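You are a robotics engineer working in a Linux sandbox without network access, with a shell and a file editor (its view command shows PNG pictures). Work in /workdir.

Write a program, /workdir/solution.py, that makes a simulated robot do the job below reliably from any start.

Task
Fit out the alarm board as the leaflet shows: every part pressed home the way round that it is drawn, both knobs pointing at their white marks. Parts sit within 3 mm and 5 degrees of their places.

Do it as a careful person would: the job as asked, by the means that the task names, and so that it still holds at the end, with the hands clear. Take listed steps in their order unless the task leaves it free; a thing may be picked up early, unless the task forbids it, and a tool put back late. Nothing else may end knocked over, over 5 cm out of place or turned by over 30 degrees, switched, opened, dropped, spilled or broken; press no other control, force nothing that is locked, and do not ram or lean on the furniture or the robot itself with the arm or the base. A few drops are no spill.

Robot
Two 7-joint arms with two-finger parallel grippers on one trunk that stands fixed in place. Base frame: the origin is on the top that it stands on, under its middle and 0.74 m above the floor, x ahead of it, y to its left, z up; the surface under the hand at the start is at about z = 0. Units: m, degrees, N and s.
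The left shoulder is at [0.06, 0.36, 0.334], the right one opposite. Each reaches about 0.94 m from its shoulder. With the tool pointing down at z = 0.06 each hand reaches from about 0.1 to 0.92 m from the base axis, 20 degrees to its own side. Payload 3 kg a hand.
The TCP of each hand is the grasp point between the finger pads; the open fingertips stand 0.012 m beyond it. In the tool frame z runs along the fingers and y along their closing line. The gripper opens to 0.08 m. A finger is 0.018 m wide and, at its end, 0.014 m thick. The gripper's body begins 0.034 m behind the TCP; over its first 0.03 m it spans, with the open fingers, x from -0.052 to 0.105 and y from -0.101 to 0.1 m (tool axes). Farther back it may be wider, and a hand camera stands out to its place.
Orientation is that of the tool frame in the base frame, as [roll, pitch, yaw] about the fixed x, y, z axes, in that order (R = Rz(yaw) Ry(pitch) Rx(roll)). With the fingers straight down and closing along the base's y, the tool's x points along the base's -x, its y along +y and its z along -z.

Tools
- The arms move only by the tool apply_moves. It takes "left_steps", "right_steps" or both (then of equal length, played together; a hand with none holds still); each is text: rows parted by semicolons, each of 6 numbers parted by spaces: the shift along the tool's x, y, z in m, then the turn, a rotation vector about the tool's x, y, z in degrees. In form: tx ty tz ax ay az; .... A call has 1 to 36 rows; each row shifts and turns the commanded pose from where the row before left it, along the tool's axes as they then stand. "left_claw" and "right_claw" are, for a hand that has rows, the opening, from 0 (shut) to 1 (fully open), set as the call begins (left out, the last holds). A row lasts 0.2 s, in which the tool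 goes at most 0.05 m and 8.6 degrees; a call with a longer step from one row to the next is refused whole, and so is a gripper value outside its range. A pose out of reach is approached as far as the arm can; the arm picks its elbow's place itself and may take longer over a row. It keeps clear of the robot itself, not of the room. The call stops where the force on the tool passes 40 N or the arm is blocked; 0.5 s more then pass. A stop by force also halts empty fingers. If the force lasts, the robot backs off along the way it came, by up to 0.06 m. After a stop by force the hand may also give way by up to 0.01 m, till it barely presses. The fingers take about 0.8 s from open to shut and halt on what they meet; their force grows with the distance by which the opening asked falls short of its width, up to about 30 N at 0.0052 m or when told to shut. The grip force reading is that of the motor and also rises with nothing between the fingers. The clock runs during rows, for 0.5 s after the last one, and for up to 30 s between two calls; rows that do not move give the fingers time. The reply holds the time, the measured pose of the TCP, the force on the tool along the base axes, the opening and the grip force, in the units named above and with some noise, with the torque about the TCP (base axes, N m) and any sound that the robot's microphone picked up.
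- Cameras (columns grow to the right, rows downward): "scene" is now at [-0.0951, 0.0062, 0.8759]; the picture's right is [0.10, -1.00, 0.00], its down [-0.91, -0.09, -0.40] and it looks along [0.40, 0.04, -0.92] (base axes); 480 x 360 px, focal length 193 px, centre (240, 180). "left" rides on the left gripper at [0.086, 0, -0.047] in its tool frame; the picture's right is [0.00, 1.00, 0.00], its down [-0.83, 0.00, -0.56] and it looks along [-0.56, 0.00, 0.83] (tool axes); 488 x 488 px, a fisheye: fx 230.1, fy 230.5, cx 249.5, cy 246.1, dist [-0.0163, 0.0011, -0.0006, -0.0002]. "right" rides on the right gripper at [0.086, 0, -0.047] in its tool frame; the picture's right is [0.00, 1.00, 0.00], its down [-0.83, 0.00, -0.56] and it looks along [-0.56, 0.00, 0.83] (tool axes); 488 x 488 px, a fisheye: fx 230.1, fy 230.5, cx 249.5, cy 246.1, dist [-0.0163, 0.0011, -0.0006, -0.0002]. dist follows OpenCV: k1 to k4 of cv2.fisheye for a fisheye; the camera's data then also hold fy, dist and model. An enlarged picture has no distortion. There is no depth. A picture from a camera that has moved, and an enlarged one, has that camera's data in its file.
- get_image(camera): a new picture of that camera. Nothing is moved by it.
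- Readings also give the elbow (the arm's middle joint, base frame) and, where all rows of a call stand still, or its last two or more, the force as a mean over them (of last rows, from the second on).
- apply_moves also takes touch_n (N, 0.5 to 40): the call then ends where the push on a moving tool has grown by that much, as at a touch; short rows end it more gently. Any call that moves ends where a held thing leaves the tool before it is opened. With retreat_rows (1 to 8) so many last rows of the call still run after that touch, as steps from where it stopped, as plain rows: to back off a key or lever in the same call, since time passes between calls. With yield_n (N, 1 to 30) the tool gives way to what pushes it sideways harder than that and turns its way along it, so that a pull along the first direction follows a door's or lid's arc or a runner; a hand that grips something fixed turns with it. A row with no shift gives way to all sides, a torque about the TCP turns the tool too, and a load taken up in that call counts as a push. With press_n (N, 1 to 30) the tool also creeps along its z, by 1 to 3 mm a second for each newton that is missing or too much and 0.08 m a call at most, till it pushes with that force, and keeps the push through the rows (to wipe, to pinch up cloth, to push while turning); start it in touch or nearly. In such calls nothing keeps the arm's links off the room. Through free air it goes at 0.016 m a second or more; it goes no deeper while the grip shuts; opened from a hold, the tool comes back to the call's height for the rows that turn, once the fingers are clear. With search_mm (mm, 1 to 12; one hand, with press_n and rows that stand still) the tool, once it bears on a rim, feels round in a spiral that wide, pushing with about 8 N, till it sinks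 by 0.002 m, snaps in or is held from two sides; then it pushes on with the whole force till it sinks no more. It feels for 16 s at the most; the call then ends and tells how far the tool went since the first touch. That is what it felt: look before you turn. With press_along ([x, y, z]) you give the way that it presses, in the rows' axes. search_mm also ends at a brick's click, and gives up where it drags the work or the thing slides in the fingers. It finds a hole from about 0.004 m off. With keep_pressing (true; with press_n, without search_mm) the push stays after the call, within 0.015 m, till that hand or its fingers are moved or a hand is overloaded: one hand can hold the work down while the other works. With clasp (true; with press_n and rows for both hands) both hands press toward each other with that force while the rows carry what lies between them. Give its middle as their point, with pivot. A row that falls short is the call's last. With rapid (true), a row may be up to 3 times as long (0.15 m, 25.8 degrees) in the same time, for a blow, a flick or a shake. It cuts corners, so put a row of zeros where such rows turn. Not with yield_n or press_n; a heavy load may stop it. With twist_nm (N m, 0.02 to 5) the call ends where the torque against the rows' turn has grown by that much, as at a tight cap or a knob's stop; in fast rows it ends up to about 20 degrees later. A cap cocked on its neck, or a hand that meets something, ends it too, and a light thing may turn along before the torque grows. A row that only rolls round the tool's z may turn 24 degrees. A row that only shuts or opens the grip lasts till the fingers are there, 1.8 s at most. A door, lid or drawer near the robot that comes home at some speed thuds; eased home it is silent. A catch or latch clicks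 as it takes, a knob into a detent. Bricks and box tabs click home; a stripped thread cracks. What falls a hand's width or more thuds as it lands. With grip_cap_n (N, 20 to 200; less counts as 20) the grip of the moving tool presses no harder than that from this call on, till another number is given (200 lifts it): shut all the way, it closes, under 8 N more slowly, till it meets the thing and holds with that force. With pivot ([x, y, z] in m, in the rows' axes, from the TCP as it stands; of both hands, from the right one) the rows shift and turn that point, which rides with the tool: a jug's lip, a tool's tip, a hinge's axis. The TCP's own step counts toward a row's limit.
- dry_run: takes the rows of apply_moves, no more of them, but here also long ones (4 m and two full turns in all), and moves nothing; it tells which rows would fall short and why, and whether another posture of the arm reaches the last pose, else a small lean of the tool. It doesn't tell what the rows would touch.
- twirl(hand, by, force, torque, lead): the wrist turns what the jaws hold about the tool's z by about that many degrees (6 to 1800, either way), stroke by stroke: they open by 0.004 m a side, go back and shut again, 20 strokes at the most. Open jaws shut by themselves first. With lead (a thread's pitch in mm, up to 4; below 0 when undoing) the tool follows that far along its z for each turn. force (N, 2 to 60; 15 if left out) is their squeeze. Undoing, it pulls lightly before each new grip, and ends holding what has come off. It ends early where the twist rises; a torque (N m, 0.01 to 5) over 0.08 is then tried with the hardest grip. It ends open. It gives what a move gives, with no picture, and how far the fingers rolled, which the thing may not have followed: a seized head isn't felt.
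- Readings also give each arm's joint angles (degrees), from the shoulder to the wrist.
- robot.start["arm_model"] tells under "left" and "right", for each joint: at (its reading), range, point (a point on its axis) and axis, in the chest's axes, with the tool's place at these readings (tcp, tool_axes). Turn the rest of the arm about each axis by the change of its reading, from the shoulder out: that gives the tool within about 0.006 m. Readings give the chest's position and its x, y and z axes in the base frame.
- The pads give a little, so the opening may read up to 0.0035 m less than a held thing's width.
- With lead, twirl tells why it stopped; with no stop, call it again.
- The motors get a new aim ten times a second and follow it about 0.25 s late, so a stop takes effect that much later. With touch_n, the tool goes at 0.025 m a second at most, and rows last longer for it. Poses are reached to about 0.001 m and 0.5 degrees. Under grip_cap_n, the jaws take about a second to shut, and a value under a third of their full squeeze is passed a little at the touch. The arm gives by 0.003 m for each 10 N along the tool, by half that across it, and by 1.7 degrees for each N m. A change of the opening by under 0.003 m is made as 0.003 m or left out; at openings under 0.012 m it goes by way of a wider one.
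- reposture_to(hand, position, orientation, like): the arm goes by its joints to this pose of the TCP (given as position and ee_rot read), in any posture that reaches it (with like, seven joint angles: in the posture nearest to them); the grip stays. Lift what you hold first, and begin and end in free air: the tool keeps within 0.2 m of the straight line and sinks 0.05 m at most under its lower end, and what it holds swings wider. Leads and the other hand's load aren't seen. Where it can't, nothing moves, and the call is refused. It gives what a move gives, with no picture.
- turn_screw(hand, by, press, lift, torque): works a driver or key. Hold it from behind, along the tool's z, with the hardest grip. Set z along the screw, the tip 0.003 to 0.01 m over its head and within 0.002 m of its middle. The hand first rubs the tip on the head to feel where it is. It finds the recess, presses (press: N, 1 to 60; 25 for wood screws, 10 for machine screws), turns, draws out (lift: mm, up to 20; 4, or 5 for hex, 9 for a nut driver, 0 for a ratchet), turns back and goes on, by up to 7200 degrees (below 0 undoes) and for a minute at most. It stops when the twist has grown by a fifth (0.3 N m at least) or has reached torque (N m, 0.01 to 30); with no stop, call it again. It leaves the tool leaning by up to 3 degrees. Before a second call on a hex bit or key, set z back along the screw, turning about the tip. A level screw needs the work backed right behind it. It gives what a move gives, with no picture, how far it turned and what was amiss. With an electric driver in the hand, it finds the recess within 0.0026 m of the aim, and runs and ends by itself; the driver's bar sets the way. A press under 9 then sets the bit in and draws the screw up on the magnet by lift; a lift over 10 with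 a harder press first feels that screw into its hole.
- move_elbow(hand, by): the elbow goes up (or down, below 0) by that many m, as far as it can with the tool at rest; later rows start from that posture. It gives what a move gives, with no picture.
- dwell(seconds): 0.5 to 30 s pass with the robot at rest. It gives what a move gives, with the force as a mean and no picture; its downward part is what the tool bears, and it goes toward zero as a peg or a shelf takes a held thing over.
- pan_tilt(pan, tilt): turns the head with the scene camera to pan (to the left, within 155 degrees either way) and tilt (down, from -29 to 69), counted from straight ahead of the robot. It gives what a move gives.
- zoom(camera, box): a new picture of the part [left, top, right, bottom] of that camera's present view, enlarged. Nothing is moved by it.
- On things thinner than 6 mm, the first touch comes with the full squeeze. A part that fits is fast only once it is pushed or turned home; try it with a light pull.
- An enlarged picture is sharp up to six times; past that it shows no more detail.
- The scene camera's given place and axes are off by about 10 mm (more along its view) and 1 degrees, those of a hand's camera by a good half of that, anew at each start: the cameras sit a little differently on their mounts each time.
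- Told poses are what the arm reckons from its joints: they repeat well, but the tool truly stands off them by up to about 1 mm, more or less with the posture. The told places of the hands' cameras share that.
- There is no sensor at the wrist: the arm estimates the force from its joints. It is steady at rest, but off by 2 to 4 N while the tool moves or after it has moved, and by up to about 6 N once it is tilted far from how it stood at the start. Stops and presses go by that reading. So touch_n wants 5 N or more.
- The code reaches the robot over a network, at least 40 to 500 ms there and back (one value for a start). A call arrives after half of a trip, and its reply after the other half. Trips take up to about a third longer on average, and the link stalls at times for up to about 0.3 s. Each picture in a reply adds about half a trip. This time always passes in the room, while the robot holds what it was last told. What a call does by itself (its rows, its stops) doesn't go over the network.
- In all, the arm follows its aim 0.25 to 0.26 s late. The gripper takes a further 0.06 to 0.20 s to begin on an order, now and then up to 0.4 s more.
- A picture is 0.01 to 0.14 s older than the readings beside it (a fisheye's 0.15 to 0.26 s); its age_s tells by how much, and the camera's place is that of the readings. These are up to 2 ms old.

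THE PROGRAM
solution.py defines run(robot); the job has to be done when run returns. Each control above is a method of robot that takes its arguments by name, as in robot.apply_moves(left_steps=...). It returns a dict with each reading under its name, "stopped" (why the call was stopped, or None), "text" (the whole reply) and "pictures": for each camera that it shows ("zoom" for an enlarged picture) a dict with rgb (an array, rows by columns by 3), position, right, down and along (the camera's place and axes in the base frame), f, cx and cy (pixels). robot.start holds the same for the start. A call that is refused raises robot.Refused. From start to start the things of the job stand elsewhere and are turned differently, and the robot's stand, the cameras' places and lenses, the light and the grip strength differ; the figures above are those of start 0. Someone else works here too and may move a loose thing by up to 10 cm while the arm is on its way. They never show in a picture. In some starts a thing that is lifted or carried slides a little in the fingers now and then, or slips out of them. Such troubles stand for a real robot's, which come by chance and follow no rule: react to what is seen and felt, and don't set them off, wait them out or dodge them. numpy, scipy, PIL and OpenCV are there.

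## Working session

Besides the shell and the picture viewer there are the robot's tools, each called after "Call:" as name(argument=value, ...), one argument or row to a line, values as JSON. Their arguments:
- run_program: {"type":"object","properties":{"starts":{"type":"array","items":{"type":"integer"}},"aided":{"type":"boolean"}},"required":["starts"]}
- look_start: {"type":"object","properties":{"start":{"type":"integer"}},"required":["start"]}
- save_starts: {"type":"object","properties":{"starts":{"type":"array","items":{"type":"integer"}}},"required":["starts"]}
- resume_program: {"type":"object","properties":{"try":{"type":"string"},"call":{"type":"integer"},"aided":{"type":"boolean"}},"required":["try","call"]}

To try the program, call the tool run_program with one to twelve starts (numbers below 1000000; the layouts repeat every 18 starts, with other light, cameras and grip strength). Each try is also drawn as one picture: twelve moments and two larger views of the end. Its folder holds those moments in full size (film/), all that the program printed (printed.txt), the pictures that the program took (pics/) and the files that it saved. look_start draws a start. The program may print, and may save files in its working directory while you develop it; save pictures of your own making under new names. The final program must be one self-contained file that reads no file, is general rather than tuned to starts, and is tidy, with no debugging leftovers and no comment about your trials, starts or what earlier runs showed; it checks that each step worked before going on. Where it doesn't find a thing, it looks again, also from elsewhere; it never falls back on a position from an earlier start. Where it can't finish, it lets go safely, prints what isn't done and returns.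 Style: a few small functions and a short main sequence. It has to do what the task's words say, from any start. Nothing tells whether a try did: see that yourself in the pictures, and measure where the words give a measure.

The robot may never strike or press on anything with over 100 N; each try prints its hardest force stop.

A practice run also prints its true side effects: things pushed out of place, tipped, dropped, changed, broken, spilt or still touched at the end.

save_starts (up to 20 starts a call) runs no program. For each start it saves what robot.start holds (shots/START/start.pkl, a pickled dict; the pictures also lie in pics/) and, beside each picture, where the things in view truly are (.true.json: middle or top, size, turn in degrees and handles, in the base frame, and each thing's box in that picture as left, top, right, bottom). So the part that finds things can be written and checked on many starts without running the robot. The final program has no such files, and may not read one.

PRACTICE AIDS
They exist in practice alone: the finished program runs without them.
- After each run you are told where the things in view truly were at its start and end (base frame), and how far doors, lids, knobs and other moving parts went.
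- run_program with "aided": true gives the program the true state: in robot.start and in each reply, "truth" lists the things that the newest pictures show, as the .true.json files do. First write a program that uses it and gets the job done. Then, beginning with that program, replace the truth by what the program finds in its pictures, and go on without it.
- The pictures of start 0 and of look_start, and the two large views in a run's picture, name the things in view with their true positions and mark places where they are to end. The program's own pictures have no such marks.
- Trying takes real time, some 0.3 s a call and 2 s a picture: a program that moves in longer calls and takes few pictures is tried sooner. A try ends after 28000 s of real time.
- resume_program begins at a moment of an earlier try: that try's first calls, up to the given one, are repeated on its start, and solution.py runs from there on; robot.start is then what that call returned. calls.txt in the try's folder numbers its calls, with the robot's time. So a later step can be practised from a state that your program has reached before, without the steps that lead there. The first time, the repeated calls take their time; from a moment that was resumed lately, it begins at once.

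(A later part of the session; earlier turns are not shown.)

```bash
cd /workdir; cat src/look.py src/models.py
```

```text
from arm import *
from search import *
# ---------------------------------------------------------------- finding things

SIDES = np.r_[np.eye(3), -np.eye(3)]
SLANTS = unit(np.array([up for up in itertools.product((-1.0, 0.0, 1.0), repeat=3) if 0 < np.abs(up).sum() < 3]))


class Head:
    """The scene camera."""

    def __init__(self, robot):
        robot.pan_tilt(pan=0, tilt=62)
        self.robot, self.correction, self.calibrated = robot, np.eye(4), False
        self.whole = View(robot.get_image(camera="scene")["pictures"]["scene"], 1.0)
        self.table_colour = self.whole.colour_at(grid((0.14, 0), (0.05, 0.2), 0.01))

    def picture(self, points, zoom):
        """A view of the area that some points span, pieced together from enlarged pictures."""
        pixels, tile = self.whole.correct(self.correction).pixels(points).clip(0, self.whole.size), self.whole.size // zoom
        counts = np.ceil(np.ptp(pixels, axis=0) / tile).astype(int)
        corner = np.clip((pixels.min(0) + pixels.max(0) - counts * tile) / 2, 0, self.whole.size - counts * tile).astype(int)
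        tiles = [[self.robot.zoom(camera="scene", box=np.r_[corner + tile * (i, j), corner + tile * (i + 1, j + 1)].tolist())
                  ["pictures"]["zoom"] for i in range(counts[0])] for j in range(counts[1])]
        rgb = np.vstack([np.hstack([picture["rgb"] for picture in row]) for row in tiles])
        return View({**tiles[0][0], "rgb": rgb}, 0.95).correct(self.correction).balance(self.table_colour)


def map_ground(world, view):
    """Finds the bare table, the walls at its far and right edges, and the cloths on it."""
    spots = grid(CORNER + CELLS * MM / 2, CELLS * MM / 2 - MM, 2 * MM)
    pixels, size = view.pixels(spots), tuple(CELLS // 2)
    table, cloth = (np.uint8(broad((view.resembles(pixels, COLOURS.index(name)) * view.shows(pixels) > 0.5).reshape(size), 3))
                    for name in ("table", "cloth"))
    far, (right, left) = np.flatnonzero(table.sum(1) > 100)[-1], np.flatnonzero(table.sum(0) > 60)[[0, -1]]
    heights = np.where(cloth, np.minimum(0.014 + MM * cv2.distanceTransform(cloth, cv2.DIST_L2, 3), 0.035), 0)
    heights[:, left + 20:], heights[far - 5:], heights[:, :right + 5] = 0.035, 2, 2
    world.ground = heights.astype(np.float32).repeat(2, 0).repeat(2, 1)
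    world.bare = spots[cv2.erode(table, np.ones((9, 9))).ravel() > 0][::20]


def find_fixtures(world, view):
    """Finds the leaflet, the board and the trays."""
    for shape in (LEAFLET, BOARD, *TRAYS):
        middle, reach, yaws = ((0.62, 0), (0.2, 0.45), range(-120, -59, 5)) if shape is LEAFLET else ((0.36, 0), (0.26, 0.6), None)
        found = search(shape, [view], grid(middle, reach, 0.012), [10, 10, 4, 0.3, 0.3, 5], yaws=yaws, most=2500)
        if not found or found[0][1] < 0.3:
            raise Trouble("the leaflet, the board or a tray is not to be seen")
        pose = found[0][0]
        if shape is not LEAFLET:
            poses = [pose, pose @ turn("z", 180)] + ([world.fixtures[shape]] if shape in world.fixtures else [])
            fits = [fit(shape, pose, [view], [8, 8, 5, 0.3, 0.3, 3], blurs=(8, 5, 3, 2)) for pose in poses]
            pose = max(fits, key=lambda pair: pair[1] + match(shape, pair[0][None], [view])[0])[0]
        world.fixtures[shape] = level(pose)
        view.discount(shape, world.fixtures[shape])


def overview(job):
    job.use(None)
    view = job.head.picture(grid((0.45, 0), (0.45, 0.9), 0.15), 2)
    map_ground(job.world, view)
    find_fixtures(job.world, view)


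def refit(world, shape, views, blurs):
    """Fits the board or a tray anew, near where it was. Gives its pose in these views, or None."""
    pose, share = fit(shape, world.fixtures[shape], views, [3, 3, 1, 0.3, 0.3, 1], world.things(without=shape), blurs)
    if share > 0.5:
        world.fixtures[shape] = level(pose)
        return pose


def floor_spots(terrain, middle, reach, step):
    """Spots on the table, the trays and the board."""
    spots = grid(middle, reach, step)
    spots[:, 2] = terrain.height(spots, -8)
    return spots[spots[:, 2] < 0.015]


def glimpses(part, view, spots, others):
    """Places where a view may show a part: how much speaks for each, how well its colours agree, and the pose."""
    shape = part.shape
    for ups, keep in (([UP], 4), (SIDES[SIDES[:, 2] < 1], 5)):
        for pose, _ in search(shape, [view], spots, [3, 3, 3, 15, 15, 15], ups, most=600, keep=keep):
            pose, share = fit(shape, pose, [view], [2, 2, 2, 8, 8, 8], others, (2, 1, 1))
            score = match(shape, pose[None], [view])[0]
            doubt = sum(np.linalg.norm(apply(pose, shape.centre) - spot) < 0.015 for spot in part.mirages)
            if score * share > 0.22 and doubt < 2:
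                weight = score * share * evidence(shape, pose, [view], others) * shape.radius ** 2
                yield min(weight, 3.1e-5) if doubt else weight, score, pose


def find_parts(world, view, parts):
    """Looks for parts all over a view. The clearest are taken first, so that nothing is taken for two parts."""
    for part in parts:
        part.pose = None
    others = world.things()
    for shape, pose in others:
        view.discount(shape, pose, *((0.3, False) if shape is BOARD or shape in TRAYS else ()))
    spots = floor_spots(world.terrain(), (0.35, 0), (0.35, 0.75), 4 * MM)
    spots = spots[view.shows(view.pixels(spots))]
    for least in (9e-5, 3e-5):
        found = [(*row, shape) for shape, part in {part.shape: part for part in parts if part.pose is None}.items()
                 for row in glimpses(part, view, spots, others) if row[0] > least]
        for _, score, pose, shape in sorted(found, key=lambda row: -row[0]):
            part = next((part for part in parts if part.shape is shape and part.pose is None), None)
            if part and match(shape, pose[None], [view])[0] > 0.85 * score:
                part.pose = pose
                view.discount(shape, pose)


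def survey(job):
    """Finds everything anew with the scene camera."""
    overview(job)
    world = job.world
    view = job.head.picture(np.r_[grid((0.33, 0), (0.28, 0.6), 0.04)], 6)
    for shape in (BOARD, *TRAYS):
        refit(world, shape, [view], (6, 4, 2, 1.5, 1))
    find_parts(world, view, [part for part in world.parts if part.plugged is None])


def hunt(job, part):
    """Looks for a part with the hands' cameras: first where it was last, on the board and behind the shoulders."""
    world = job.world
    likely = np.array([[0.15, -0.36, 0], [0.15, 0.36, 0]] if part.lost_at is None else [part.lost_at, world.fixtures[BOARD][:3, 3]])
    spots = floor_spots(world.terrain(), (0.36, 0), (0.24, 0.64), 0.16)
    for spot in [*likely, *sorted(spots, key=lambda spot: np.linalg.norm(likely - spot, axis=1).min())]:
        with contextlib.suppress(Trouble):
            find_parts(world, look(job, spot * [1, 1, 0], 0.14, 0.26), [other for other in world.parts if other.pose is None])
        if part.pose is not None:
            return
    part.pose, part.mirages = world.seats(part)[0], []


def look(job, point, radius, away, earlier=(), arms=None):
    """Brings a hand's camera about that far away from a point, on another side than in earlier views, for a view."""
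    tools, costs = [], []
    for lean, sight, farther in itertools.product((0, -20, 20, -40), (10, 30, 45), (1, 1.25, 1.6)):
        spot = job.arms[0].camera[:3, 3] + farther * away * turn("y", -sight)[:3, 2]
        for yaw in range(0, 360, 24):
            tools.append(shift(*point) @ turn("z", yaw) @ turn("y", lean) @ DOWN @ shift(*-spot))
            costs.append(abs(lean) / 60 + abs(sight - lean - 32) / 30 + 2 * (farther - 1))
    tools, terrain = np.array(tools), job.world.terrain()
    sights = unit((tools @ job.arms[0].camera)[:, :3, 3] - point)
    for view in earlier:
        costs += 4 * np.exp(-np.sum((sights - unit(view.pose[:3, 3] - point)) ** 2, 1) / 0.35)
    near, far = terrain.clearance(tools, np.r_[HAND_POINTS, finger_points(0.08)], (25, 45))
    costs += np.where(near < 0.02, np.inf, far < 0.025)
    for _, arm, _, joints in job.choices(arms or job.arms, tools, costs, terrain, Arm.reach)[:3]:
        job.use(arm)
        if arm.width < 0.07:
            arm.grip(0.08)
        with contextlib.suppress(NoWay):
            arm.travel(joints, terrain)
            return arm.picture(point, radius)
    raise Trouble("no camera gets near enough")


def settle(world, part, views):
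    """Finds exactly how a part lies in close views of it. Tells whether it is there."""
    shape, others, terrain = part.shape, world.things(without=part), world.terrain(without=part)
    spots = floor_spots(terrain, part.middle[:2], 0.021, 3 * MM)
    guesses = [part.pose] + [pose for pose, _ in search(shape, views, spots, [3, 3, 3, 15, 15, 15], SLANTS, most=100)]
    rated = []
    for _ in range(2):
        for guess in guesses:
            pose, share = fit(shape, guess, views, [3, 3, 3, 10, 10, 10], others, (2.5, 1.5, 0.8, 0.4, 0.3))
            corners = apply(pose, shape.corners)
            share *= (corners[:, 2] - terrain.height(corners, -4).clip(max=0.014)).min() > -3 * MM
            rated.append((share + evidence(shape, pose, views, others) + 0.05 * pose[2, 2], share, pose))
        rating, share, pose = max(rated, key=lambda row: row[0])
        guesses = nudge(shape, pose, np.outer([1, 2, 3], [0, 0, 0, 0, 0, np.pi / 2]))
    if share < 0.5 or rating < 0.85:
        return False
    world.put(part, pose)
    return True


def examine(job, part):
    """Looks closely at a part and its surroundings from two sides."""
    world, views = job.world, []
    for _ in range(2):
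        views.append(look(job, part.middle, part.shape.radius + 0.04, 0.14, views))
    for shape in (BOARD, *TRAYS):
        if (np.abs(apply(inverse(world.fixtures[shape]), part.middle)) < shape.corners.max(0) + 0.04).all():
            if refit(world, shape, views, (3, 2, 1, 0.5)) is None and part.plugged is not None:
                raise Trouble("the board is not where it was")
    if not settle(world, part, views):
        part.mirages.append(part.middle)
        part.plugged = None
        raise Trouble(f"the {part.name} is not where it was")
    for other in world.parts:
        if other is not part and other.pose is not None and other.plugged is None and np.linalg.norm(other.middle - part.middle) < 0.06:
            settle(world, other, views)
    return views


# ---------------------------------------------------------------- calibration

def sight_board(view, guess):
    """The board's pose in a view of a camera that may sit some way off its told place."""
    poses = [polish(BOARD, guess, [view], [8, 8, 8, 1, 1, 2])[0]]
    poses += [pose for pose, _ in search(BOARD, [view], grid(guess[:2, 3], 0.048, 0.008), [7, 7, 8, 1, 1, 5], keep=2)]
    fits = [fit(BOARD, pose, [view], [5, 5, 8, 2, 2, 3], blurs=(4, 3, 2, 1, 0.5, 0.3)) for pose in poses]
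    pose, share = max(fits, key=lambda pair: pair[1])
    return pose if share > 0.55 else None


def hand_eye(sightings, board):
    """The camera's correction and the board's pose that agree best with (view, points on the board, their pixels)."""
    def poses(x):
        return twist(x[:6]), board @ twist([x[6], x[7], 0, 0, 0, x[8]])

    def misses(x):
        correction, pose = poses(x)
        return np.concatenate([x[:6] / 0.03] + [(view.correct(correction).pixels(apply(pose, points)) - pixels).ravel()
                                                / view.scale / MM for view, points, pixels in sightings])
    result = least_squares(misses, np.zeros(9), loss="soft_l1", f_scale=0.5)
    if result.fun.std() > 0.8:
        raise Trouble("the views of the board do not agree")
    return poses(result.x)


def calibrate_hand(job, arm):
    """Finds where a hand's camera sits from views of the board."""
    world, views, sightings = job.world, [], []
    marks = grid((0, 0), (0.09, 0.045), 0.045, 0.02)
    for x, y, radius, away in [(0, 0, 0.14, 0.24), *((x, y, 0.08, 0.15) for x, y in ((0.04, 0), (-0.04, 0), (0, 0.02), (0, -0.02)))]:
        view = look(job, apply(world.fixtures[BOARD], [x, y, 0.02]), radius, away, views[1:], [arm])
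        if not views:
            arm.table_colour = view.colour_at(world.bare)
            view.balance(arm.table_colour)
        views.append(view)
        pose = sight_board(view, world.fixtures[BOARD])
        if pose is not None:
            pixels = view.pixels(apply(pose, marks))
            sightings.append((view, marks[view.shows(pixels)], pixels[view.shows(pixels)]))
            arm.correction, world.fixtures[BOARD] = hand_eye(sightings, level(pose))
    if len(sightings) < 4:
        raise Trouble("the board is not seen well")


def calibrate_head(job):
    """Finds where the scene camera sits from the board as the hands have seen it."""
    job.use(None)
    board = job.world.fixtures[BOARD]
    pose = sight_board(job.head.picture(grid(board[:2, 3], 0.14, 0.14), 6), board)
    if pose is None:
        raise Trouble("the board is not where it was")
    job.head.correction, job.head.calibrated = board @ inverse(pose) @ job.head.correction, True
from shape import *
# ---------------------------------------------------------------- the things of the job, in mm

def plug(length, width):
    return hull(box("black", length - 1.6, width - 1.6, 0, 0), box("black", length, width, 0.8, 7))


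def plate(colour, length, width, low=7.0, high=8.6):
    return hull(box(colour, length - 1.6, width, low, high), box(colour, length, width - 1.6, low, high))


def key_top(colour):
    return [hull(box(colour, 16, 16, 0, 11), box(colour, 14, 14, 12, 12)), box("black", 6, 6, -0.05, 0)]


PLUGS = {"memory chip": (33, 11), "controller": (38, 13), "relay": (16, 11), "siren": (12, 12), "display": (44, 14),
         "smoke sensor": (24, 12), "motion sensor": (20, 9), "terminal block": (9, 16)}
BODIES = {
    "memory chip": [box("black", 37, 14, 7, 12, bevel=0.3), lathe("pale", [(2.7, 12), (2.7, 12.05)], -14, sides=12)],
    "controller": [plate("blue", 44.8, 18.8), *(box("black", 38, 2, 8.6, 16.2, 2, y) for y in (-8.3, 8.3)),
                   box("pale", 9.2, 9, 8.6, 13.15, -17.8, bevel=0.5), box("pale", 3.4, 5.9, 8.6, 10.7, 11, bevel=0.3),
                   lathe("black", [(5.35, 8.6), (5.35, 9.3)], sides=4)],
    "relay": [box("blue", 22, 17, 7, 24, bevel=0.4)],
    "siren": [lathe("black", [(11.5, 7), (11.5, 22), (10.5, 23)])],
    "display": [plate("board", 80, 36), box("black", 70.8, 24.9, 8.6, 16.6, bevel=0.3), box("lime", 64, 15.1, 16.6, 16.7),
                box("pale", 40, 2.5, 8.6, 9.4, -18, 15.55)],
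    "smoke sensor": [plate("blue", 33, 22), lathe("rust", [(10, 8.6), (10, 13.6)], -5),
                     lathe("pale", [(9.45, 13.6), (9.45, 17.5), (7.4, 23.6)], -5), box("blue", 7, 7, 8.6, 13.6, 11.4, 3, 0.3)],
    "motion sensor": [plate("board", 33, 25), box("beige", 23, 23, 8.6, 13.6, -4, bevel=0.3),
                      lathe("beige", [(10.5, 13.6), (10.5, 18.6), (9.7, 22), (7.4, 25), (4, 27), (0.2, 27.7)], -4, sides=20),
                      *(box("orange", 6, 6, 8.6, 13.6, 12, y, 0.3) for y in (-5, 5))],
    "terminal block": [box("green", 16, 22, 7, 24, bevel=0.5), *(box("black", 0.1, 4.4, 12.1, 17.6, 8, y) for y in (-7, 0, 7)),
                       *(lathe("pale", [(2.5, 24), (2.5, 24.1)], 0, y, 10) for y in (-7, 0, 7))],
    "knob": [lathe("black", [(10, 0), (10, 14.8), (9.1, 16)]), box("pale", 2.1, 8.6, 16, 16.1, 0, 4.6),
             box("pale", 2, 0.4, 3, 14, 0, 10)],
    "red key": key_top("red"), "yellow key": key_top("yellow"), "green key": key_top("green")}
SHAPES = {name: Shape(solids + ([plug(*PLUGS[name])] if name in PLUGS else [])) for name, solids in BODIES.items()}

# The places on the board in the leaflet's order: the part, and x, y, z of its foot. All parts face as the board does.
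PLACES = [("memory chip", -12, -2, 15), ("controller", -68, -2, 15), ("relay", 33, -2, 15), ("siren", 74, -2, 15),
          ("display", -52, 44, 15), ("smoke sensor", 74, 46, 15), ("motion sensor", 24, 46, 15),
          ("terminal block", 86, -46, 15), ("knob", -78, -46, 21.5), ("knob", -40, -46, 21.5),
          ("red key", -6, -46, 19.5), ("yellow key", 24, -46, 19.5), ("green key", 54, -46, 19.5)]


def mount(name, x, y, low):
    """What a board or tray has for taking a part."""
    if name in PLUGS:
        return walls("black", PLUGS[name][0] + 5.4, PLUGS[name][1] + 5.4, low, low + 8, x, y)
    if name == "knob":
        return [box("pale", 12.4, 12.4, low, 21.5, x, y, 0.3), lathe("pale", [(3, 21.5), (3, 30.3)], x, y, 12),
                box("pale", 2, 6, low, low + 0.1, x, y + 14.5)]
    return [box(name.split()[0], 20.3, 20.3, low, low + 0.1, x, y), box("black", 13.1, 13.1, low, 19, x, y, 0.3),
            box("pale", 5.8, 5.8, 19, 24.3, x, y, 0.2)]


def tray(colour, holders):
    return Shape([box(colour, 220, 280, 0, 5), *walls(colour, 220, 280, 5, 11.6, thick=3.8, chamfer=0),
                  *(solid for name, x, y in holders for solid in mount(name, x, y, 5))], 2 * MM)


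def leaning(colour, width, height, x, y, thick=1.0):
    """A patch of the leaflet, which leans back from its lower edge."""
    return colour, apply(turn("x", 63), box(colour, width, height, -thick / 2, thick / 2, x, y)[1])


BOARD = Shape([box("pale", 212, 152, 0, 12.4, bevel=1.2), box("board", 202, 142, 12.4, 14),
               lathe("pale", [(2.5, 14), (2.5, 14.1)], -35, -2, 12),
               *(solid for name, x, y, _ in PLACES for solid in mount(name, x, y, 14))], 2 * MM, rounded=1)
TRAYS = [tray("beige", [("controller", 52, 0), ("display", 30, 70), ("memory chip", -30, 0), ("relay", -62, 70)]),
         tray("grey", [("smoke sensor", 25, 70), ("motion sensor", -55, 70), ("terminal block", 25, 0), ("siren", -55, 0)])]
LEAFLET = Shape([*(leaning("pale", 420, 12, 0, y) for y in range(6, 300, 12)), leaning("board", 78, 48, -151, 216, 2),
                 leaning("board", 100, 62, -23, 50, 2), leaning("board", 94, 68, 128, 49, 2)], 20 * MM)
# The room that the robot keeps around its two columns and its mast.
TRUNK = Shape([*(lathe("pale", [(98, 0), (98, 400)], 60, y, 36) for y in (-360, 360)),
               box("black", 130, 110, 0, 360), box("black", 200, 110, 0, 900, -140)], 50 * MM)
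FINGER = Shape([box("black", 18, 9.5, -5.3, 10.5, 0, 4.25),
                hull(box("pale", 18, 4, 11, 11, 0, 11), box("pale", 19, 6, -6, -6, 0, 12)),
                hull(box("pale", 19, 6, -6, -6, 0, 12), box("pale", 22, 19, -34, -20, 0, 17.5))])

# How many ways round a part looks and fits the same.
SYMMETRY = {"relay": 2, "siren": 4, "red key": 4, "yellow key": 4, "green key": 4}

# Where parts can be gripped: the closing directions (0 is across y), the width, x and z of the middle of the gripped
# faces, half of their height, and how far the fingers may stand along them from the middle.
ALONG, ACROSS, ROUND = (90, 270), (0, 180), range(0, 360, 15)
KEY_GRIPS = [(ALONG + ACROSS, 16, 0, 6, 5, 5)]
GRIPS = {
    "memory chip": [(ACROSS, 14, 0, 9.5, 2.5, 10), (ALONG, 37, 0, 9.5, 2, 0)],
    "controller": [(ACROSS, 18.8, 0, 11.5, 4.5, 10), (ALONG, 44.8, 0, 7.8, 0.5, 0)],
    "relay": [(ACROSS, 17, 0, 16, 8, 4), (ALONG, 22, 0, 16, 8, 4)],
    "siren": [(ROUND, 23, 0, 15, 7, 3)],
    "display": [(ACROSS, 36, 0, 7.8, 0.8, 24), (ACROSS, 24.9, 0, 13, 3.6, 20), (ALONG, 70.8, 0, 13, 2, 0)],
    "smoke sensor": [(ACROSS, 22, 0, 7.8, 0.8, 6), (ALONG, 33, 0, 7.8, 0.8, 0), (ROUND, 20, -5, 13, 1.5, 0)],
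    "motion sensor": [(ACROSS, 25, 0, 7.8, 0.8, 6), (ALONG, 33, 0, 7.8, 0.8, 0), (ROUND, 21, -4, 17.5, 1.5, 0)],
    "terminal block": [(ACROSS, 22, 0, 16, 8, 4), (ALONG, 16, 0, 16, 8, 4)],
    "knob": [(ROUND, 20, 0, 8, 7, 3)], "red key": KEY_GRIPS, "yellow key": KEY_GRIPS, "green key": KEY_GRIPS}
```

```bash
cd /workdir; cat src/geo.py src/shape.py src/view.py src/fit.py src/search.py | cut -c1-200
```

```text
import contextlib
import functools
import itertools

import cv2
import numpy as np
from scipy import ndimage
from scipy.optimize import least_squares
from scipy.spatial import ConvexHull
from scipy.spatial.transform import Rotation

MM = 0.001
UP = np.array([0.0, 0.0, 1.0])


# ---------------------------------------------------------------- frames

def shift(x=0.0, y=0.0, z=0.0):
    T = np.eye(4)
    T[:3, 3] = x, y, z
    return T


def frame(rotation, position=(0, 0, 0)):
    T = shift(*position)
    T[:3, :3] = rotation
    return T


def twist(v):
    """The frame that is shifted by v[:3] and turned by the rotation vector v[3:6]."""
    return frame(cv2.Rodrigues(np.array(v[3:6], float))[0], v[:3])


def turn(axis, degrees):
    return twist(np.r_[0, 0, 0, np.radians(degrees) * np.eye(3)["xyz".index(axis)]])


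def inverse(T):
    return frame(T[:3, :3].T, -T[:3, :3].T @ T[:3, 3])


def apply(T, points):
    return np.asarray(points) @ T[:3, :3].T + T[:3, 3]


def rotvec(T):
    return Rotation.from_matrix(T[:3, :3]).as_rotvec()


def angle(T):
    return np.degrees(np.linalg.norm(rotvec(T)))


def distance(A, B):
    return np.linalg.norm(A[:3, 3] - B[:3, 3])


def unit(v):
    return v / np.maximum(np.linalg.norm(v, axis=-1, keepdims=True), 1e-12)


def chain(*choices):
    """Every product of one (frame, cost) pair from each list: the frames, and the sums of their costs."""
    frames, costs = np.eye(4)[None], np.zeros(1)
    for pairs in choices:
        more, extra = map(np.array, zip(*pairs))
        frames, costs = (frames[:, None] @ more).reshape(-1, 4, 4), (costs[:, None] + extra).ravel()
    return frames, costs


def slant(tools):
    """How far tools lean from pointing straight down, in degrees."""
    return np.degrees(np.arccos(np.clip(-tools[..., 2, 2], -1, 1)))


def level(T):
    """The frame put flat on the table."""
    return shift(*T[:2, 3]) @ turn("z", np.degrees(np.arctan2(T[1, 0], T[0, 0])))


def metric(spread):
    """Three lengths in mm and three angles in degrees, as metres and radians."""
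    return np.array(spread) * np.repeat([MM, np.pi / 180], 3)


DOWN = turn("y", 180)
from geo import *
# ---------------------------------------------------------------- shapes

# The hue of each vivid colour and its spread, in degrees, and the span of warmth of each pale tint.
HUES = {"red": (-28, 14), "rust": (-17, 14), "orange": (0, 12), "yellow": (16, 11), "lime": (40, 14),
        "green": (92, 18), "board": (108, 18), "blue": (190, 22)}
TINTS = {"table": (-0.07, 0.06), "grey": (0.06, 0.18), "beige": (0.18, 0.45)}
COLOURS = ["black", "pale", *TINTS, *HUES, "cloth"]


def box(colour, length, width, low, high, x=0.0, y=0.0, bevel=0.0):
    """A box with bevelled edges, in mm."""
    half = np.array([length, width, high - low]) / 2
    corners = [np.array(signs) * (half - bevel * (1 - np.eye(3)[k]))
               for signs in itertools.product((-1, 1), repeat=3) for k in range(3 if bevel else 1)]
    return colour, (np.array(corners) + [x, y, (low + high) / 2]) * MM


def hull(*solids):
    return solids[0][0], np.concatenate([points for _, points in solids])


def lathe(colour, profile, x=0.0, y=0.0, sides=24):
    """A round body from (radius, height) pairs, in mm."""
    around = np.arange(sides) * 2 * np.pi / sides
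    return colour, np.array([[x + r * np.cos(a), y + r * np.sin(a), z] for r, z in profile for a in around]) * MM


def walls(colour, length, width, low, high, x=0.0, y=0.0, thick=2.5, chamfer=0.7):
    """Four walls around an opening that is chamfered at the top, in mm."""
    section = [(0, low), (thick, low), (thick, high - chamfer), (thick - chamfer, high), (0, high)]
    corners = [(1, 1), (-1, 1), (-1, -1), (1, -1)]
    return [(colour, np.array([[x + a * (length / 2 - inset), y + b * (width / 2 - inset), z]
                               for a, b in (corners[k], corners[k - 1]) for inset, z in section]) * MM) for k in range(4)]


class Shape:
    """A rigid thing made of coloured convex solids, the first few of which may have no clear edges."""

    def __init__(self, solids, step=0.8 * MM, rounded=0):
        self.solids, self.patterns = solids, {}
        self.colours = np.array([COLOURS.index(colour) for colour, _ in solids])
        self.corners = np.concatenate([points for _, points in solids])
        self.centre = (self.corners.min(0) + self.corners.max(0)) / 2
        self.radius = np.linalg.norm(self.corners - self.centre, axis=1).max()
        self.planes, self.bounds, edges = [], [], []
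        for number, (_, points) in enumerate(solids):
            faces = ConvexHull(points)
            self.planes.append(np.unique(faces.equations.round(7), axis=0))
            self.bounds.append((points.mean(0), np.linalg.norm(points - points.mean(0), axis=1).max()))
            for i, k in itertools.product(range(faces.nsimplex), range(3)):
                normals = faces.equations[[i, faces.neighbors[i, k]], :3]
                if number >= rounded and i < faces.neighbors[i, k] and normals[0] @ normals[1] < 0.9999:
                    a, b = points[np.delete(faces.simplices[i], k)]
                    count = max(1, int(np.linalg.norm(b - a) / step))
                    edges += [[a + (b - a) * (j + 0.5) / count, (b - a) / count, *normals] for j in range(count)]
        self.edges = np.array(edges)

    def cast(self, origin, rays):
        """How far along each ray the shape is met, and the colour there (-1 for a miss)."""
        depth, colour = np.full(len(rays), np.inf), np.full(len(rays), -1)
        directions = unit(rays)
        for planes, (middle, radius), own in zip(self.planes, self.bounds, self.colours):
            offset = middle - origin
            near = np.flatnonzero(offset @ offset - (directions @ offset) ** 2 < radius ** 2)
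            if len(near):
                slope = planes[:, :3] @ rays[near].T + 1e-12
                reach = -(planes[:, :3] @ origin + planes[:, 3])[:, None] / slope
                enter = np.where(slope < 0, reach, 0).max(0)
                hit = (enter < np.where(slope > 0, reach, np.inf).min(0)) & (enter < depth[near])
                depth[near[hit]], colour[near[hit]] = enter[hit], own
        return depth, colour

    def pattern(self, direction):
        """Points, colours and weights that tell the shape from a direction: for each colour, in it and around it."""
        if direction not in self.patterns:
            toward, step = unit(np.array(direction, float)), max(0.6 * MM, self.radius / 60)
            span = np.arange(-self.radius - 8 * step, self.radius + 8 * step, step)
            sideways = unit(np.cross(toward, [0.37, 0.84, 0.4]))
            rays = (span[:, None, None] * sideways + span[:, None] * np.cross(toward, sideways) - toward).reshape(-1, 3)
            depth, seen = self.cast(self.centre + toward, rays)
            points = self.centre + toward + rays * np.where(seen < 0, 1, depth)[:, None]
            chosen, total = [(points[:6], [0] * 6, [0] * 6)], 1e-6
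            for colour in np.unique(seen[seen >= 0]):
                inside = seen == colour
                away = ndimage.distance_transform_edt(~inside.reshape(len(span), -1)).ravel()
                around = [mask for mask in (~inside & (seen >= 0) & (away < 5.5), (seen < 0) & (away < 9) & (COLOURS[colour] != "pale"))
                          if mask.sum() > 0.1 * inside.sum()]
                if inside.sum() > 5 and around:
                    weight = inside.sum() ** 0.6 * (0.5 if COLOURS[colour] == "pale" else 1)
                    total += weight
                    for sign, mask in ((1, inside), *((-1 / len(around), mask) for mask in around)):
                        count = int(96 * abs(sign))
                        index = np.flatnonzero(mask)[(np.arange(count) * 0.618034 % 1 * mask.sum()).astype(int)]
                        chosen.append((points[index], np.full(count, colour), np.full(count, sign * weight / count)))
            points, colours, weights = map(np.concatenate, zip(*chosen))
            self.patterns[direction] = points.astype(np.float32), colours, weights / total
        return self.patterns[direction]
from shape import *
# ---------------------------------------------------------------- pictures

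TABLE_TINT = np.array([0.86, 0.98, 1.04])


def soft(x):
    return 0.5 + 0.5 * np.tanh(x)


def broad(mask, radius):
    """What of a mask lies in or next to a disc of that radius which fits into it."""
    def depth(area):
        return cv2.distanceTransform(area.astype(np.uint8), cv2.DIST_L2, 5)
    return mask & (depth(depth(mask) < radius) < 1.45 * radius)


def camera_pose(picture):
    axes = Rotation.from_matrix(np.array([picture[name] for name in ("right", "down", "along")]).T)
    return frame(axes.as_matrix(), picture["position"])


class View:
    """A picture without distortion, with the place of its camera and how much each pixel resembles each colour."""

    def __init__(self, picture, depth, tool=np.eye(4), fingers=()):
        self.told = self.pose = camera_pose(picture)
        self.f, self.middle = picture["f"], np.array([picture["cx"], picture["cy"]]) - 0.5
        self.raw = cv2.GaussianBlur(picture["rgb"].astype(np.float32), (0, 0), 0.8)
        self.size = np.array(self.raw.shape[1::-1])
        self.scale, self.tool, self.fingers = self.f / depth, tool, list(fingers)

    def correct(self, correction):
        """Puts the camera where it truly sits on its mount."""
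        self.pose = self.tool @ correction @ inverse(self.tool) @ self.told
        return self

    def colour_at(self, points):
        """The usual colour of those of the points that show."""
        pixels = self.pixels(points)
        colours = self.sample(pixels[None, self.shows(pixels)], self.raw)[0] + 1
        return np.median(colours / colours.mean(1, keepdims=True), 0)

    def balance(self, table_colour):
        """Takes out the colour cast, given how the table looks to this camera, and rates the colours."""
        self.image = self.raw * (TABLE_TINT * table_colour.mean() / table_colour).astype(np.float32)
        light = self.image.max(2)
        red, green, blue = np.moveaxis(self.image, 2, 0) / (light + 10)
        warm, lush = red - blue, 1.155 * (green - (red + blue) / 2)
        vivid, hue = soft((np.hypot(warm / 0.33, lush / 0.2) - 1) / 0.25), np.degrees(np.arctan2(lush, warm))
        window = np.ones((int(0.045 * self.scale) | 1,) * 2, np.uint8)
        around = cv2.morphologyEx(cv2.GaussianBlur(light, (0, 0), 1.5 * MM * self.scale), cv2.MORPH_CLOSE, window)
        dark, darkest = (soft((limit - light / (around + 1)) / (0.2 * limit)) for limit in (0.58, 0.3))
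        warmth = np.log((red / TABLE_TINT[0] + 0.02) / (blue / TABLE_TINT[2] + 0.02))
        pale = (1 - vivid) * (1 - dark)
        tints = [pale * soft((warmth - low) / 0.02) * soft((high - warmth) / 0.02) for low, high in TINTS.values()]
        cloth = broad(cv2.blur(vivid * (np.abs(hue) < 35), (3, 3)) > 0.4, 0.017 * self.scale)
        hues = [vivid * ~cloth * np.exp(-0.5 * (((hue - mean + 180) % 360 - 180) / spread) ** 2) for mean, spread in HUES.values()]
        self.maps = np.array([np.maximum((1 - vivid) * dark, darkest), pale, *tints, *hues, cloth], np.float32)
        self.levels = {}
        return self

    def discount(self, shape, pose, left=0.0, wholly=True):
        """Fades the colours that a known thing accounts for: all that lie on it, or just its own strong ones."""
        for (_, points), colour in zip(shape.solids, shape.colours):
            seen = apply(inverse(self.pose) @ pose, points)
            if seen[:, 2].min() > 5 * MM and (wholly or COLOURS[colour] not in ("pale", *TINTS)):
                corners = cv2.convexHull(self.project(seen).clip(-1e4, 1e4).round().astype(np.int32))
                mask = cv2.fillConvexPoly(np.zeros(self.size[::-1], np.uint8), corners, 1)
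                where = np.nonzero(cv2.polylines(mask, [corners], True, 1, 3))
                rows = (slice(None) if wholly else colour, *where)
                self.maps[rows] = np.minimum(self.maps[rows], left)
        self.levels = {}

    def project(self, points):
        return points[..., :2] / np.maximum(points[..., 2:], MM) * self.f + self.middle

    def pixels(self, points):
        return self.project(apply(inverse(self.pose), points))

    def rays(self, pixels):
        return np.c_[(pixels - self.middle) / self.f, np.ones(len(pixels))]

    def shows(self, pixels, margin=0):
        return ((pixels > margin) & (pixels < self.size - 1 - margin)).all(-1)

    def sample(self, pixels, image):
        return cv2.remap(image, pixels.astype(np.float32), None, cv2.INTER_LINEAR, borderMode=cv2.BORDER_REPLICATE)

    def resembles(self, pixels, colours, blur=0.0):
        """How much pixels resemble colours, in the picture blurred by about that many metres."""
        level = 2 ** int(np.log2(max(1, blur * self.scale)))
        if level not in self.levels:
            self.levels[level] = self.maps if level == 1 else np.array([cv2.GaussianBlur(cv2.resize(
                layer, None, fx=1 / level, fy=1 / level, interpolation=cv2.INTER_AREA), (0, 0), 0.8) for layer in self.maps])
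        maps = self.levels[level]
        column, row = np.moveaxis(((pixels + 0.5) / level).clip(0, np.array(maps.shape[:0:-1]) - 1).astype(int), -1, 0)
        return maps[colours, row, column]
from shape import *
# ---------------------------------------------------------------- fitting shapes to the edges in pictures

def cast(things, view, pixels):
    """Depth and colour at pixels, for (shape, pose) pairs."""
    rays = view.rays(pixels)
    cameras = [inverse(pose) @ view.pose for _, pose in things]
    hits = np.array([shape.cast(T[:3, 3], rays @ T[:3, :3].T) for (shape, _), T in zip(things, cameras)])
    depth, colour = hits[hits[:, 0].argmin(0), :, np.arange(len(rays))].T
    return depth, colour.astype(int)


def outline(shape, pose, view, others):
    """The edge points of a shape that show, with their pixels, normals, colours on each side and weights."""
    T = inverse(view.pose) @ pose
    points, normals = apply(T, shape.edges[:, 0]), shape.edges[:, 2:] @ T[:3, :3].T
    facing = (np.einsum("nkj,nj->nk", normals, points) < 0).sum(1)
    sharp = (normals[:, 0] * normals[:, 1]).sum(1)
    keep = np.flatnonzero(((facing == 1) | ((facing == 2) & (sharp < 0.8))) & view.shows(view.project(points), 6))
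    pixels = view.project(points[keep])
    along = view.project(points[keep] + shape.edges[keep, 1] @ T[:3, :3].T) - pixels
    across = unit(along)[:, ::-1] * [1, -1]
    depth, colour = cast([(shape, pose), *others, *view.fingers], view, np.r_[pixels - 1.5 * across, pixels + 1.5 * across, pixels])
    colour = colour.reshape(3, -1)[:2].T
    crease = colour[:, 0] == colour[:, 1]
    seen = (depth.reshape(3, -1)[2] > points[keep, 2] - 0.25 * MM) & ~(crease & (sharp[keep] > 0.3))
    weight = np.minimum(np.linalg.norm(along, axis=1) / 5, 1) * np.where(crease, 0.4, 1)
    return keep[seen], pixels[seen], across[seen], colour[seen], weight[seen]


def find_edges(view, pixels, across, colours, reach):
    """Along each normal, the offsets of the likeliest edges in the picture and how good they are."""
    steps = np.arange(-reach - 3, reach + 4)
    spots = pixels[:, None] + steps[None, :, None] * across[:, None]
    profile = sum(view.sample(spots + k * across[:, None, ::-1] * [1, -1], view.image) for k in (-2, 0, 2)) / 3
    slope = np.linalg.norm(profile[:, 4:-2] - profile[:, 2:-4], axis=2)
    contrast = np.linalg.norm(profile[:, 5:-1] - profile[:, 1:-5], axis=2) / (profile[:, 3:-3].max(2) + 25)
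    quality = contrast ** 2 / (contrast ** 2 + 0.2 ** 2)
    colours = np.where(np.isin(colours, [COLOURS.index(tint) for tint in TINTS]), COLOURS.index("pale"), colours)
    for side, beside in zip(colours.T[..., None], (spots[:, :-6], spots[:, 6:])):
        quality *= np.where(side < 0, 1, 0.1 + 0.9 * np.maximum(view.resembles(beside, side), 0.3 * view.resembles(beside, 0)))
    before, here, after = slope[:, :-2], slope[:, 1:-1], slope[:, 2:]
    quality = quality[:, 1:-1] * ((here > before) & (here >= after))
    offset = steps[4:-4] + 0.5 * (after - before) / np.maximum(2 * here - before - after, 1e-6)
    best = np.argsort(-quality, axis=1)[:, :4]
    return np.take_along_axis(offset, best, 1).clip(-reach, reach), np.take_along_axis(quality, best, 1)


def nudge(shape, pose, steps):
    """The pose shifted and turned about the shape's middle, in its own axes, by each row of steps."""
    moves = np.tile(np.eye(4), (len(steps), 1, 1))
    moves[:, :3, :3] = Rotation.from_rotvec(steps[:, 3:]).as_matrix()
    moves[:, :3, 3] = shape.centre + steps[:, :3] - moves[:, :3, :3] @ shape.centre
    return pose @ moves


def fit(shape, pose, views, spread, others=(), blurs=(1.5, 0.8, 0.4, 0.25), axes=np.eye(4)):
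    """The pose nearby at which a shape lies on the edges in the pictures, and the share of its outline that is found.

    spread is how far the pose may be off, in mm and degrees along the axes; blurs are the mm that each round forgives.
    """
    stiffness = np.kron(np.eye(2), axes[:3, :3].T @ pose[:3, :3]) / metric(spread)[:, None]
    prior, moved = stiffness.T @ stiffness, np.zeros(6)
    for blur in blurs:
        rows = []
        for view in views:
            index, pixels, across, colours, weight = outline(shape, pose, view, others)
            if len(index):
                T, points, width = inverse(view.pose) @ pose, shape.edges[index, 0], max(blur * MM * view.scale, 1.0)
                slope = np.c_[across * view.f, (across * (view.middle - pixels)).sum(1)] / apply(T, points)[:, 2:] @ T[:3, :3]
                offsets, quality = find_edges(view, pixels, across, colours, int(2.5 * width) + 3)
                rows.append((np.c_[slope, np.cross(points - shape.centre, slope)] / width, offsets / width, quality, weight,
                             colours[:, 0] != colours[:, 1]))
        if not rows:
            return pose, 0.0
        (slopes, offsets, quality, weight, border), step = map(np.concatenate, zip(*rows)), np.zeros(6)
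        for width in np.geomspace(1, 0.65, 8):
            miss = offsets - (slopes @ step)[:, None]
            match = quality * np.exp(-0.5 * (miss / width) ** 2)
            share = match / (match.sum(1, keepdims=True) + 0.08) * weight[:, None] / (3 * width) ** 2
            step = step + np.linalg.solve((slopes.T * share.sum(1)) @ slopes + prior,
                                          slopes.T @ (share * miss).sum(1) - prior @ (moved + step))
        pose, moved = nudge(shape, pose, step[None])[0], moved + step
    near = (quality * np.exp(-0.5 * miss ** 2)).max(1)
    return pose, float(np.average(1.1 * near / (near + 0.1), weights=weight * border + 1e-9))
from fit import *
# ---------------------------------------------------------------- searching pictures for shapes by their colours

def match(shape, poses, views, blur=0.0, sparse=1):
    """How well the colours in the pictures agree with the shape at each pose, from 0 to 1."""
    total, trust = np.zeros(len(poses)), np.full(len(poses), 1e-3)
    for view in views:
        T = (inverse(view.pose) @ poses).astype(np.float32)
        middles = T[:, :3, :3] @ shape.centre + T[:, :3, 3]
        inside = np.flatnonzero(view.shows(view.project(middles)))
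        toward = np.rint(-3 * np.einsum("nij,ni->nj", T[inside, :3, :3], unit(middles[inside]))).astype(int)
        _, first, group = np.unique(toward @ [100, 10, 1], return_index=True, return_inverse=True)
        for k, direction in enumerate(toward[first]):
            points, colours, weights = (row[::sparse] for row in shape.pattern(tuple(direction)))
            rows = inside[group == k]
            pixels = view.project(points @ T[rows, :3, :3].transpose(0, 2, 1) + T[rows, None, :3, 3])
            visible = view.shows(pixels)
            agreement = np.where(visible, view.resembles(pixels, colours, blur), 0.25) @ weights * sparse
            total[rows] += visible.mean(1) ** 6 * agreement
            trust[rows] += visible.mean(1) ** 6
    return total / trust


def evidence(shape, pose, views, others):
    """How much of the pictures a shape explains by its colours, less what speaks against it, in units of its own size."""
    total = 0.0
    for view in views:
        span = np.linspace(-1.2, 1.2, 70) * shape.radius * view.scale
        pixels = view.pixels(apply(pose, shape.centre)) + np.stack(np.meshgrid(span, span), -1).reshape(-1, 2)
        pixels = pixels[view.shows(pixels)]
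        depth, colour = cast([(shape, pose)], view, pixels)
        pixels, depth, colour = (row[colour >= 0] for row in (pixels, depth, colour))
        if len(pixels):
            seen = cast([*others, *view.fingers], view, pixels)[0] > depth - 3 * MM
            total += (view.resembles(pixels, colour) - 0.35)[seen].sum() / 70 ** 2 * 5
    return total / len(views)


def polish(shape, pose, views, spread):
    """The pose nearby, within a spread in mm and degrees, at which the colours agree best, and its score."""
    random, spread = np.random.default_rng(0), metric(spread)
    mean = np.zeros(6)
    for width in np.geomspace(spread, 0.1 * spread, 12):
        steps = mean + width * random.normal(size=(160, 6))
        scores = match(shape, nudge(shape, pose, steps), views, blur=width[0]) - 0.003 * ((steps / spread) ** 2).sum(1)
        mean = steps[np.argsort(-scores)[:8]].mean(0)
    poses = nudge(shape, pose, mean[None])
    return poses[0], match(shape, poses, views)[0]


def likely_spots(shape, spots, views, most):
    """Those spots at which the colours of the shape stand out most from their surroundings."""
    _, colours, weights = shape.pattern((0, 0, 3))
    mix = np.bincount(colours, np.abs(weights), len(COLOURS)) * (np.array(COLOURS) != "pale")
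    response = np.zeros(len(spots))
    for view in views:
        share = np.tensordot(mix, view.maps, 1).astype(np.float32)
        near, far = (cv2.blur(share, (int(k * shape.radius * view.scale),) * 2) for k in (1.1, 3))
        pixels = view.pixels(spots + shape.centre[2] * UP)
        inside = view.shows(pixels)
        column, row = pixels[inside].astype(int).T
        response[inside] = np.maximum(response[inside], (near - far)[row, column])
    best = np.argsort(-response)[:most]
    return spots[best[response[best] > 0.2 * response.max(initial=0.01)]]


def upended(up):
    """The turn that brings a side of a thing to the top."""
    axis = np.cross(up, UP)
    return twist(np.r_[0, 0, 0, np.arccos(np.clip(up[2], -1, 1)) * (unit(axis) if axis.any() else np.eye(3)[0])])


def resting(shape, attitude):
    """The shape in that attitude, standing on the origin with its middle above it."""
    return shift(*-apply(attitude, shape.centre)[:2], -apply(attitude, shape.corners)[:, 2].min()) @ attitude


def search(shape, views, spots, spread, ups=(UP,), yaws=None, most=400, keep=4):
    """The best (pose, score) pairs for a shape that rests over one of the spots with one of the given sides up."""
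    spots = likely_spots(shape, spots, views, most)
    yaws = yaws or range(0, 360, 10 if shape.radius > 0.03 else 20)
    turns = [resting(shape, turn("z", yaw) @ upended(up)) for up in ups for yaw in yaws]
    poses = np.tile(turns, (len(spots), 1, 1))
    poses[:, :3, 3] += np.repeat(spots, len(turns), 0)
    poses = poses[np.argsort(-match(shape, poses, views, spread[0] * MM, sparse=6))[:len(poses) // 12 + 1]]
    scores, found = match(shape, poses, views, 0.7 * spread[0] * MM) + 0.04 * poses[:, 2, 2], []
    middles = poses[:, :3, :3] @ shape.centre + poses[:, :3, 3]
    while len(found) < keep and scores.max(initial=0) > 0.1:
        best = scores.argmax()
        found.append(polish(shape, poses[best], views, spread))
        near = np.linalg.norm(middles - middles[best], axis=1) < shape.radius
        alike = (poses[:, :3, :3] * poses[best, :3, :3]).sum((1, 2)) > 2.2
        scores = np.where(near & alike, 0, scores - 0.06 * near)
    return sorted(found, key=lambda pair: -pair[1])


def grid(middle, reach, step, z=0.0):
    """Spots on a level grid."""
    x, y = (m + np.arange(-r, r + step / 2, step) for m, r in zip(middle, np.broadcast_to(reach, 2)))
    return np.stack(np.meshgrid(x, y, [z], indexing="ij"), -1).reshape(-1, 3)
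```

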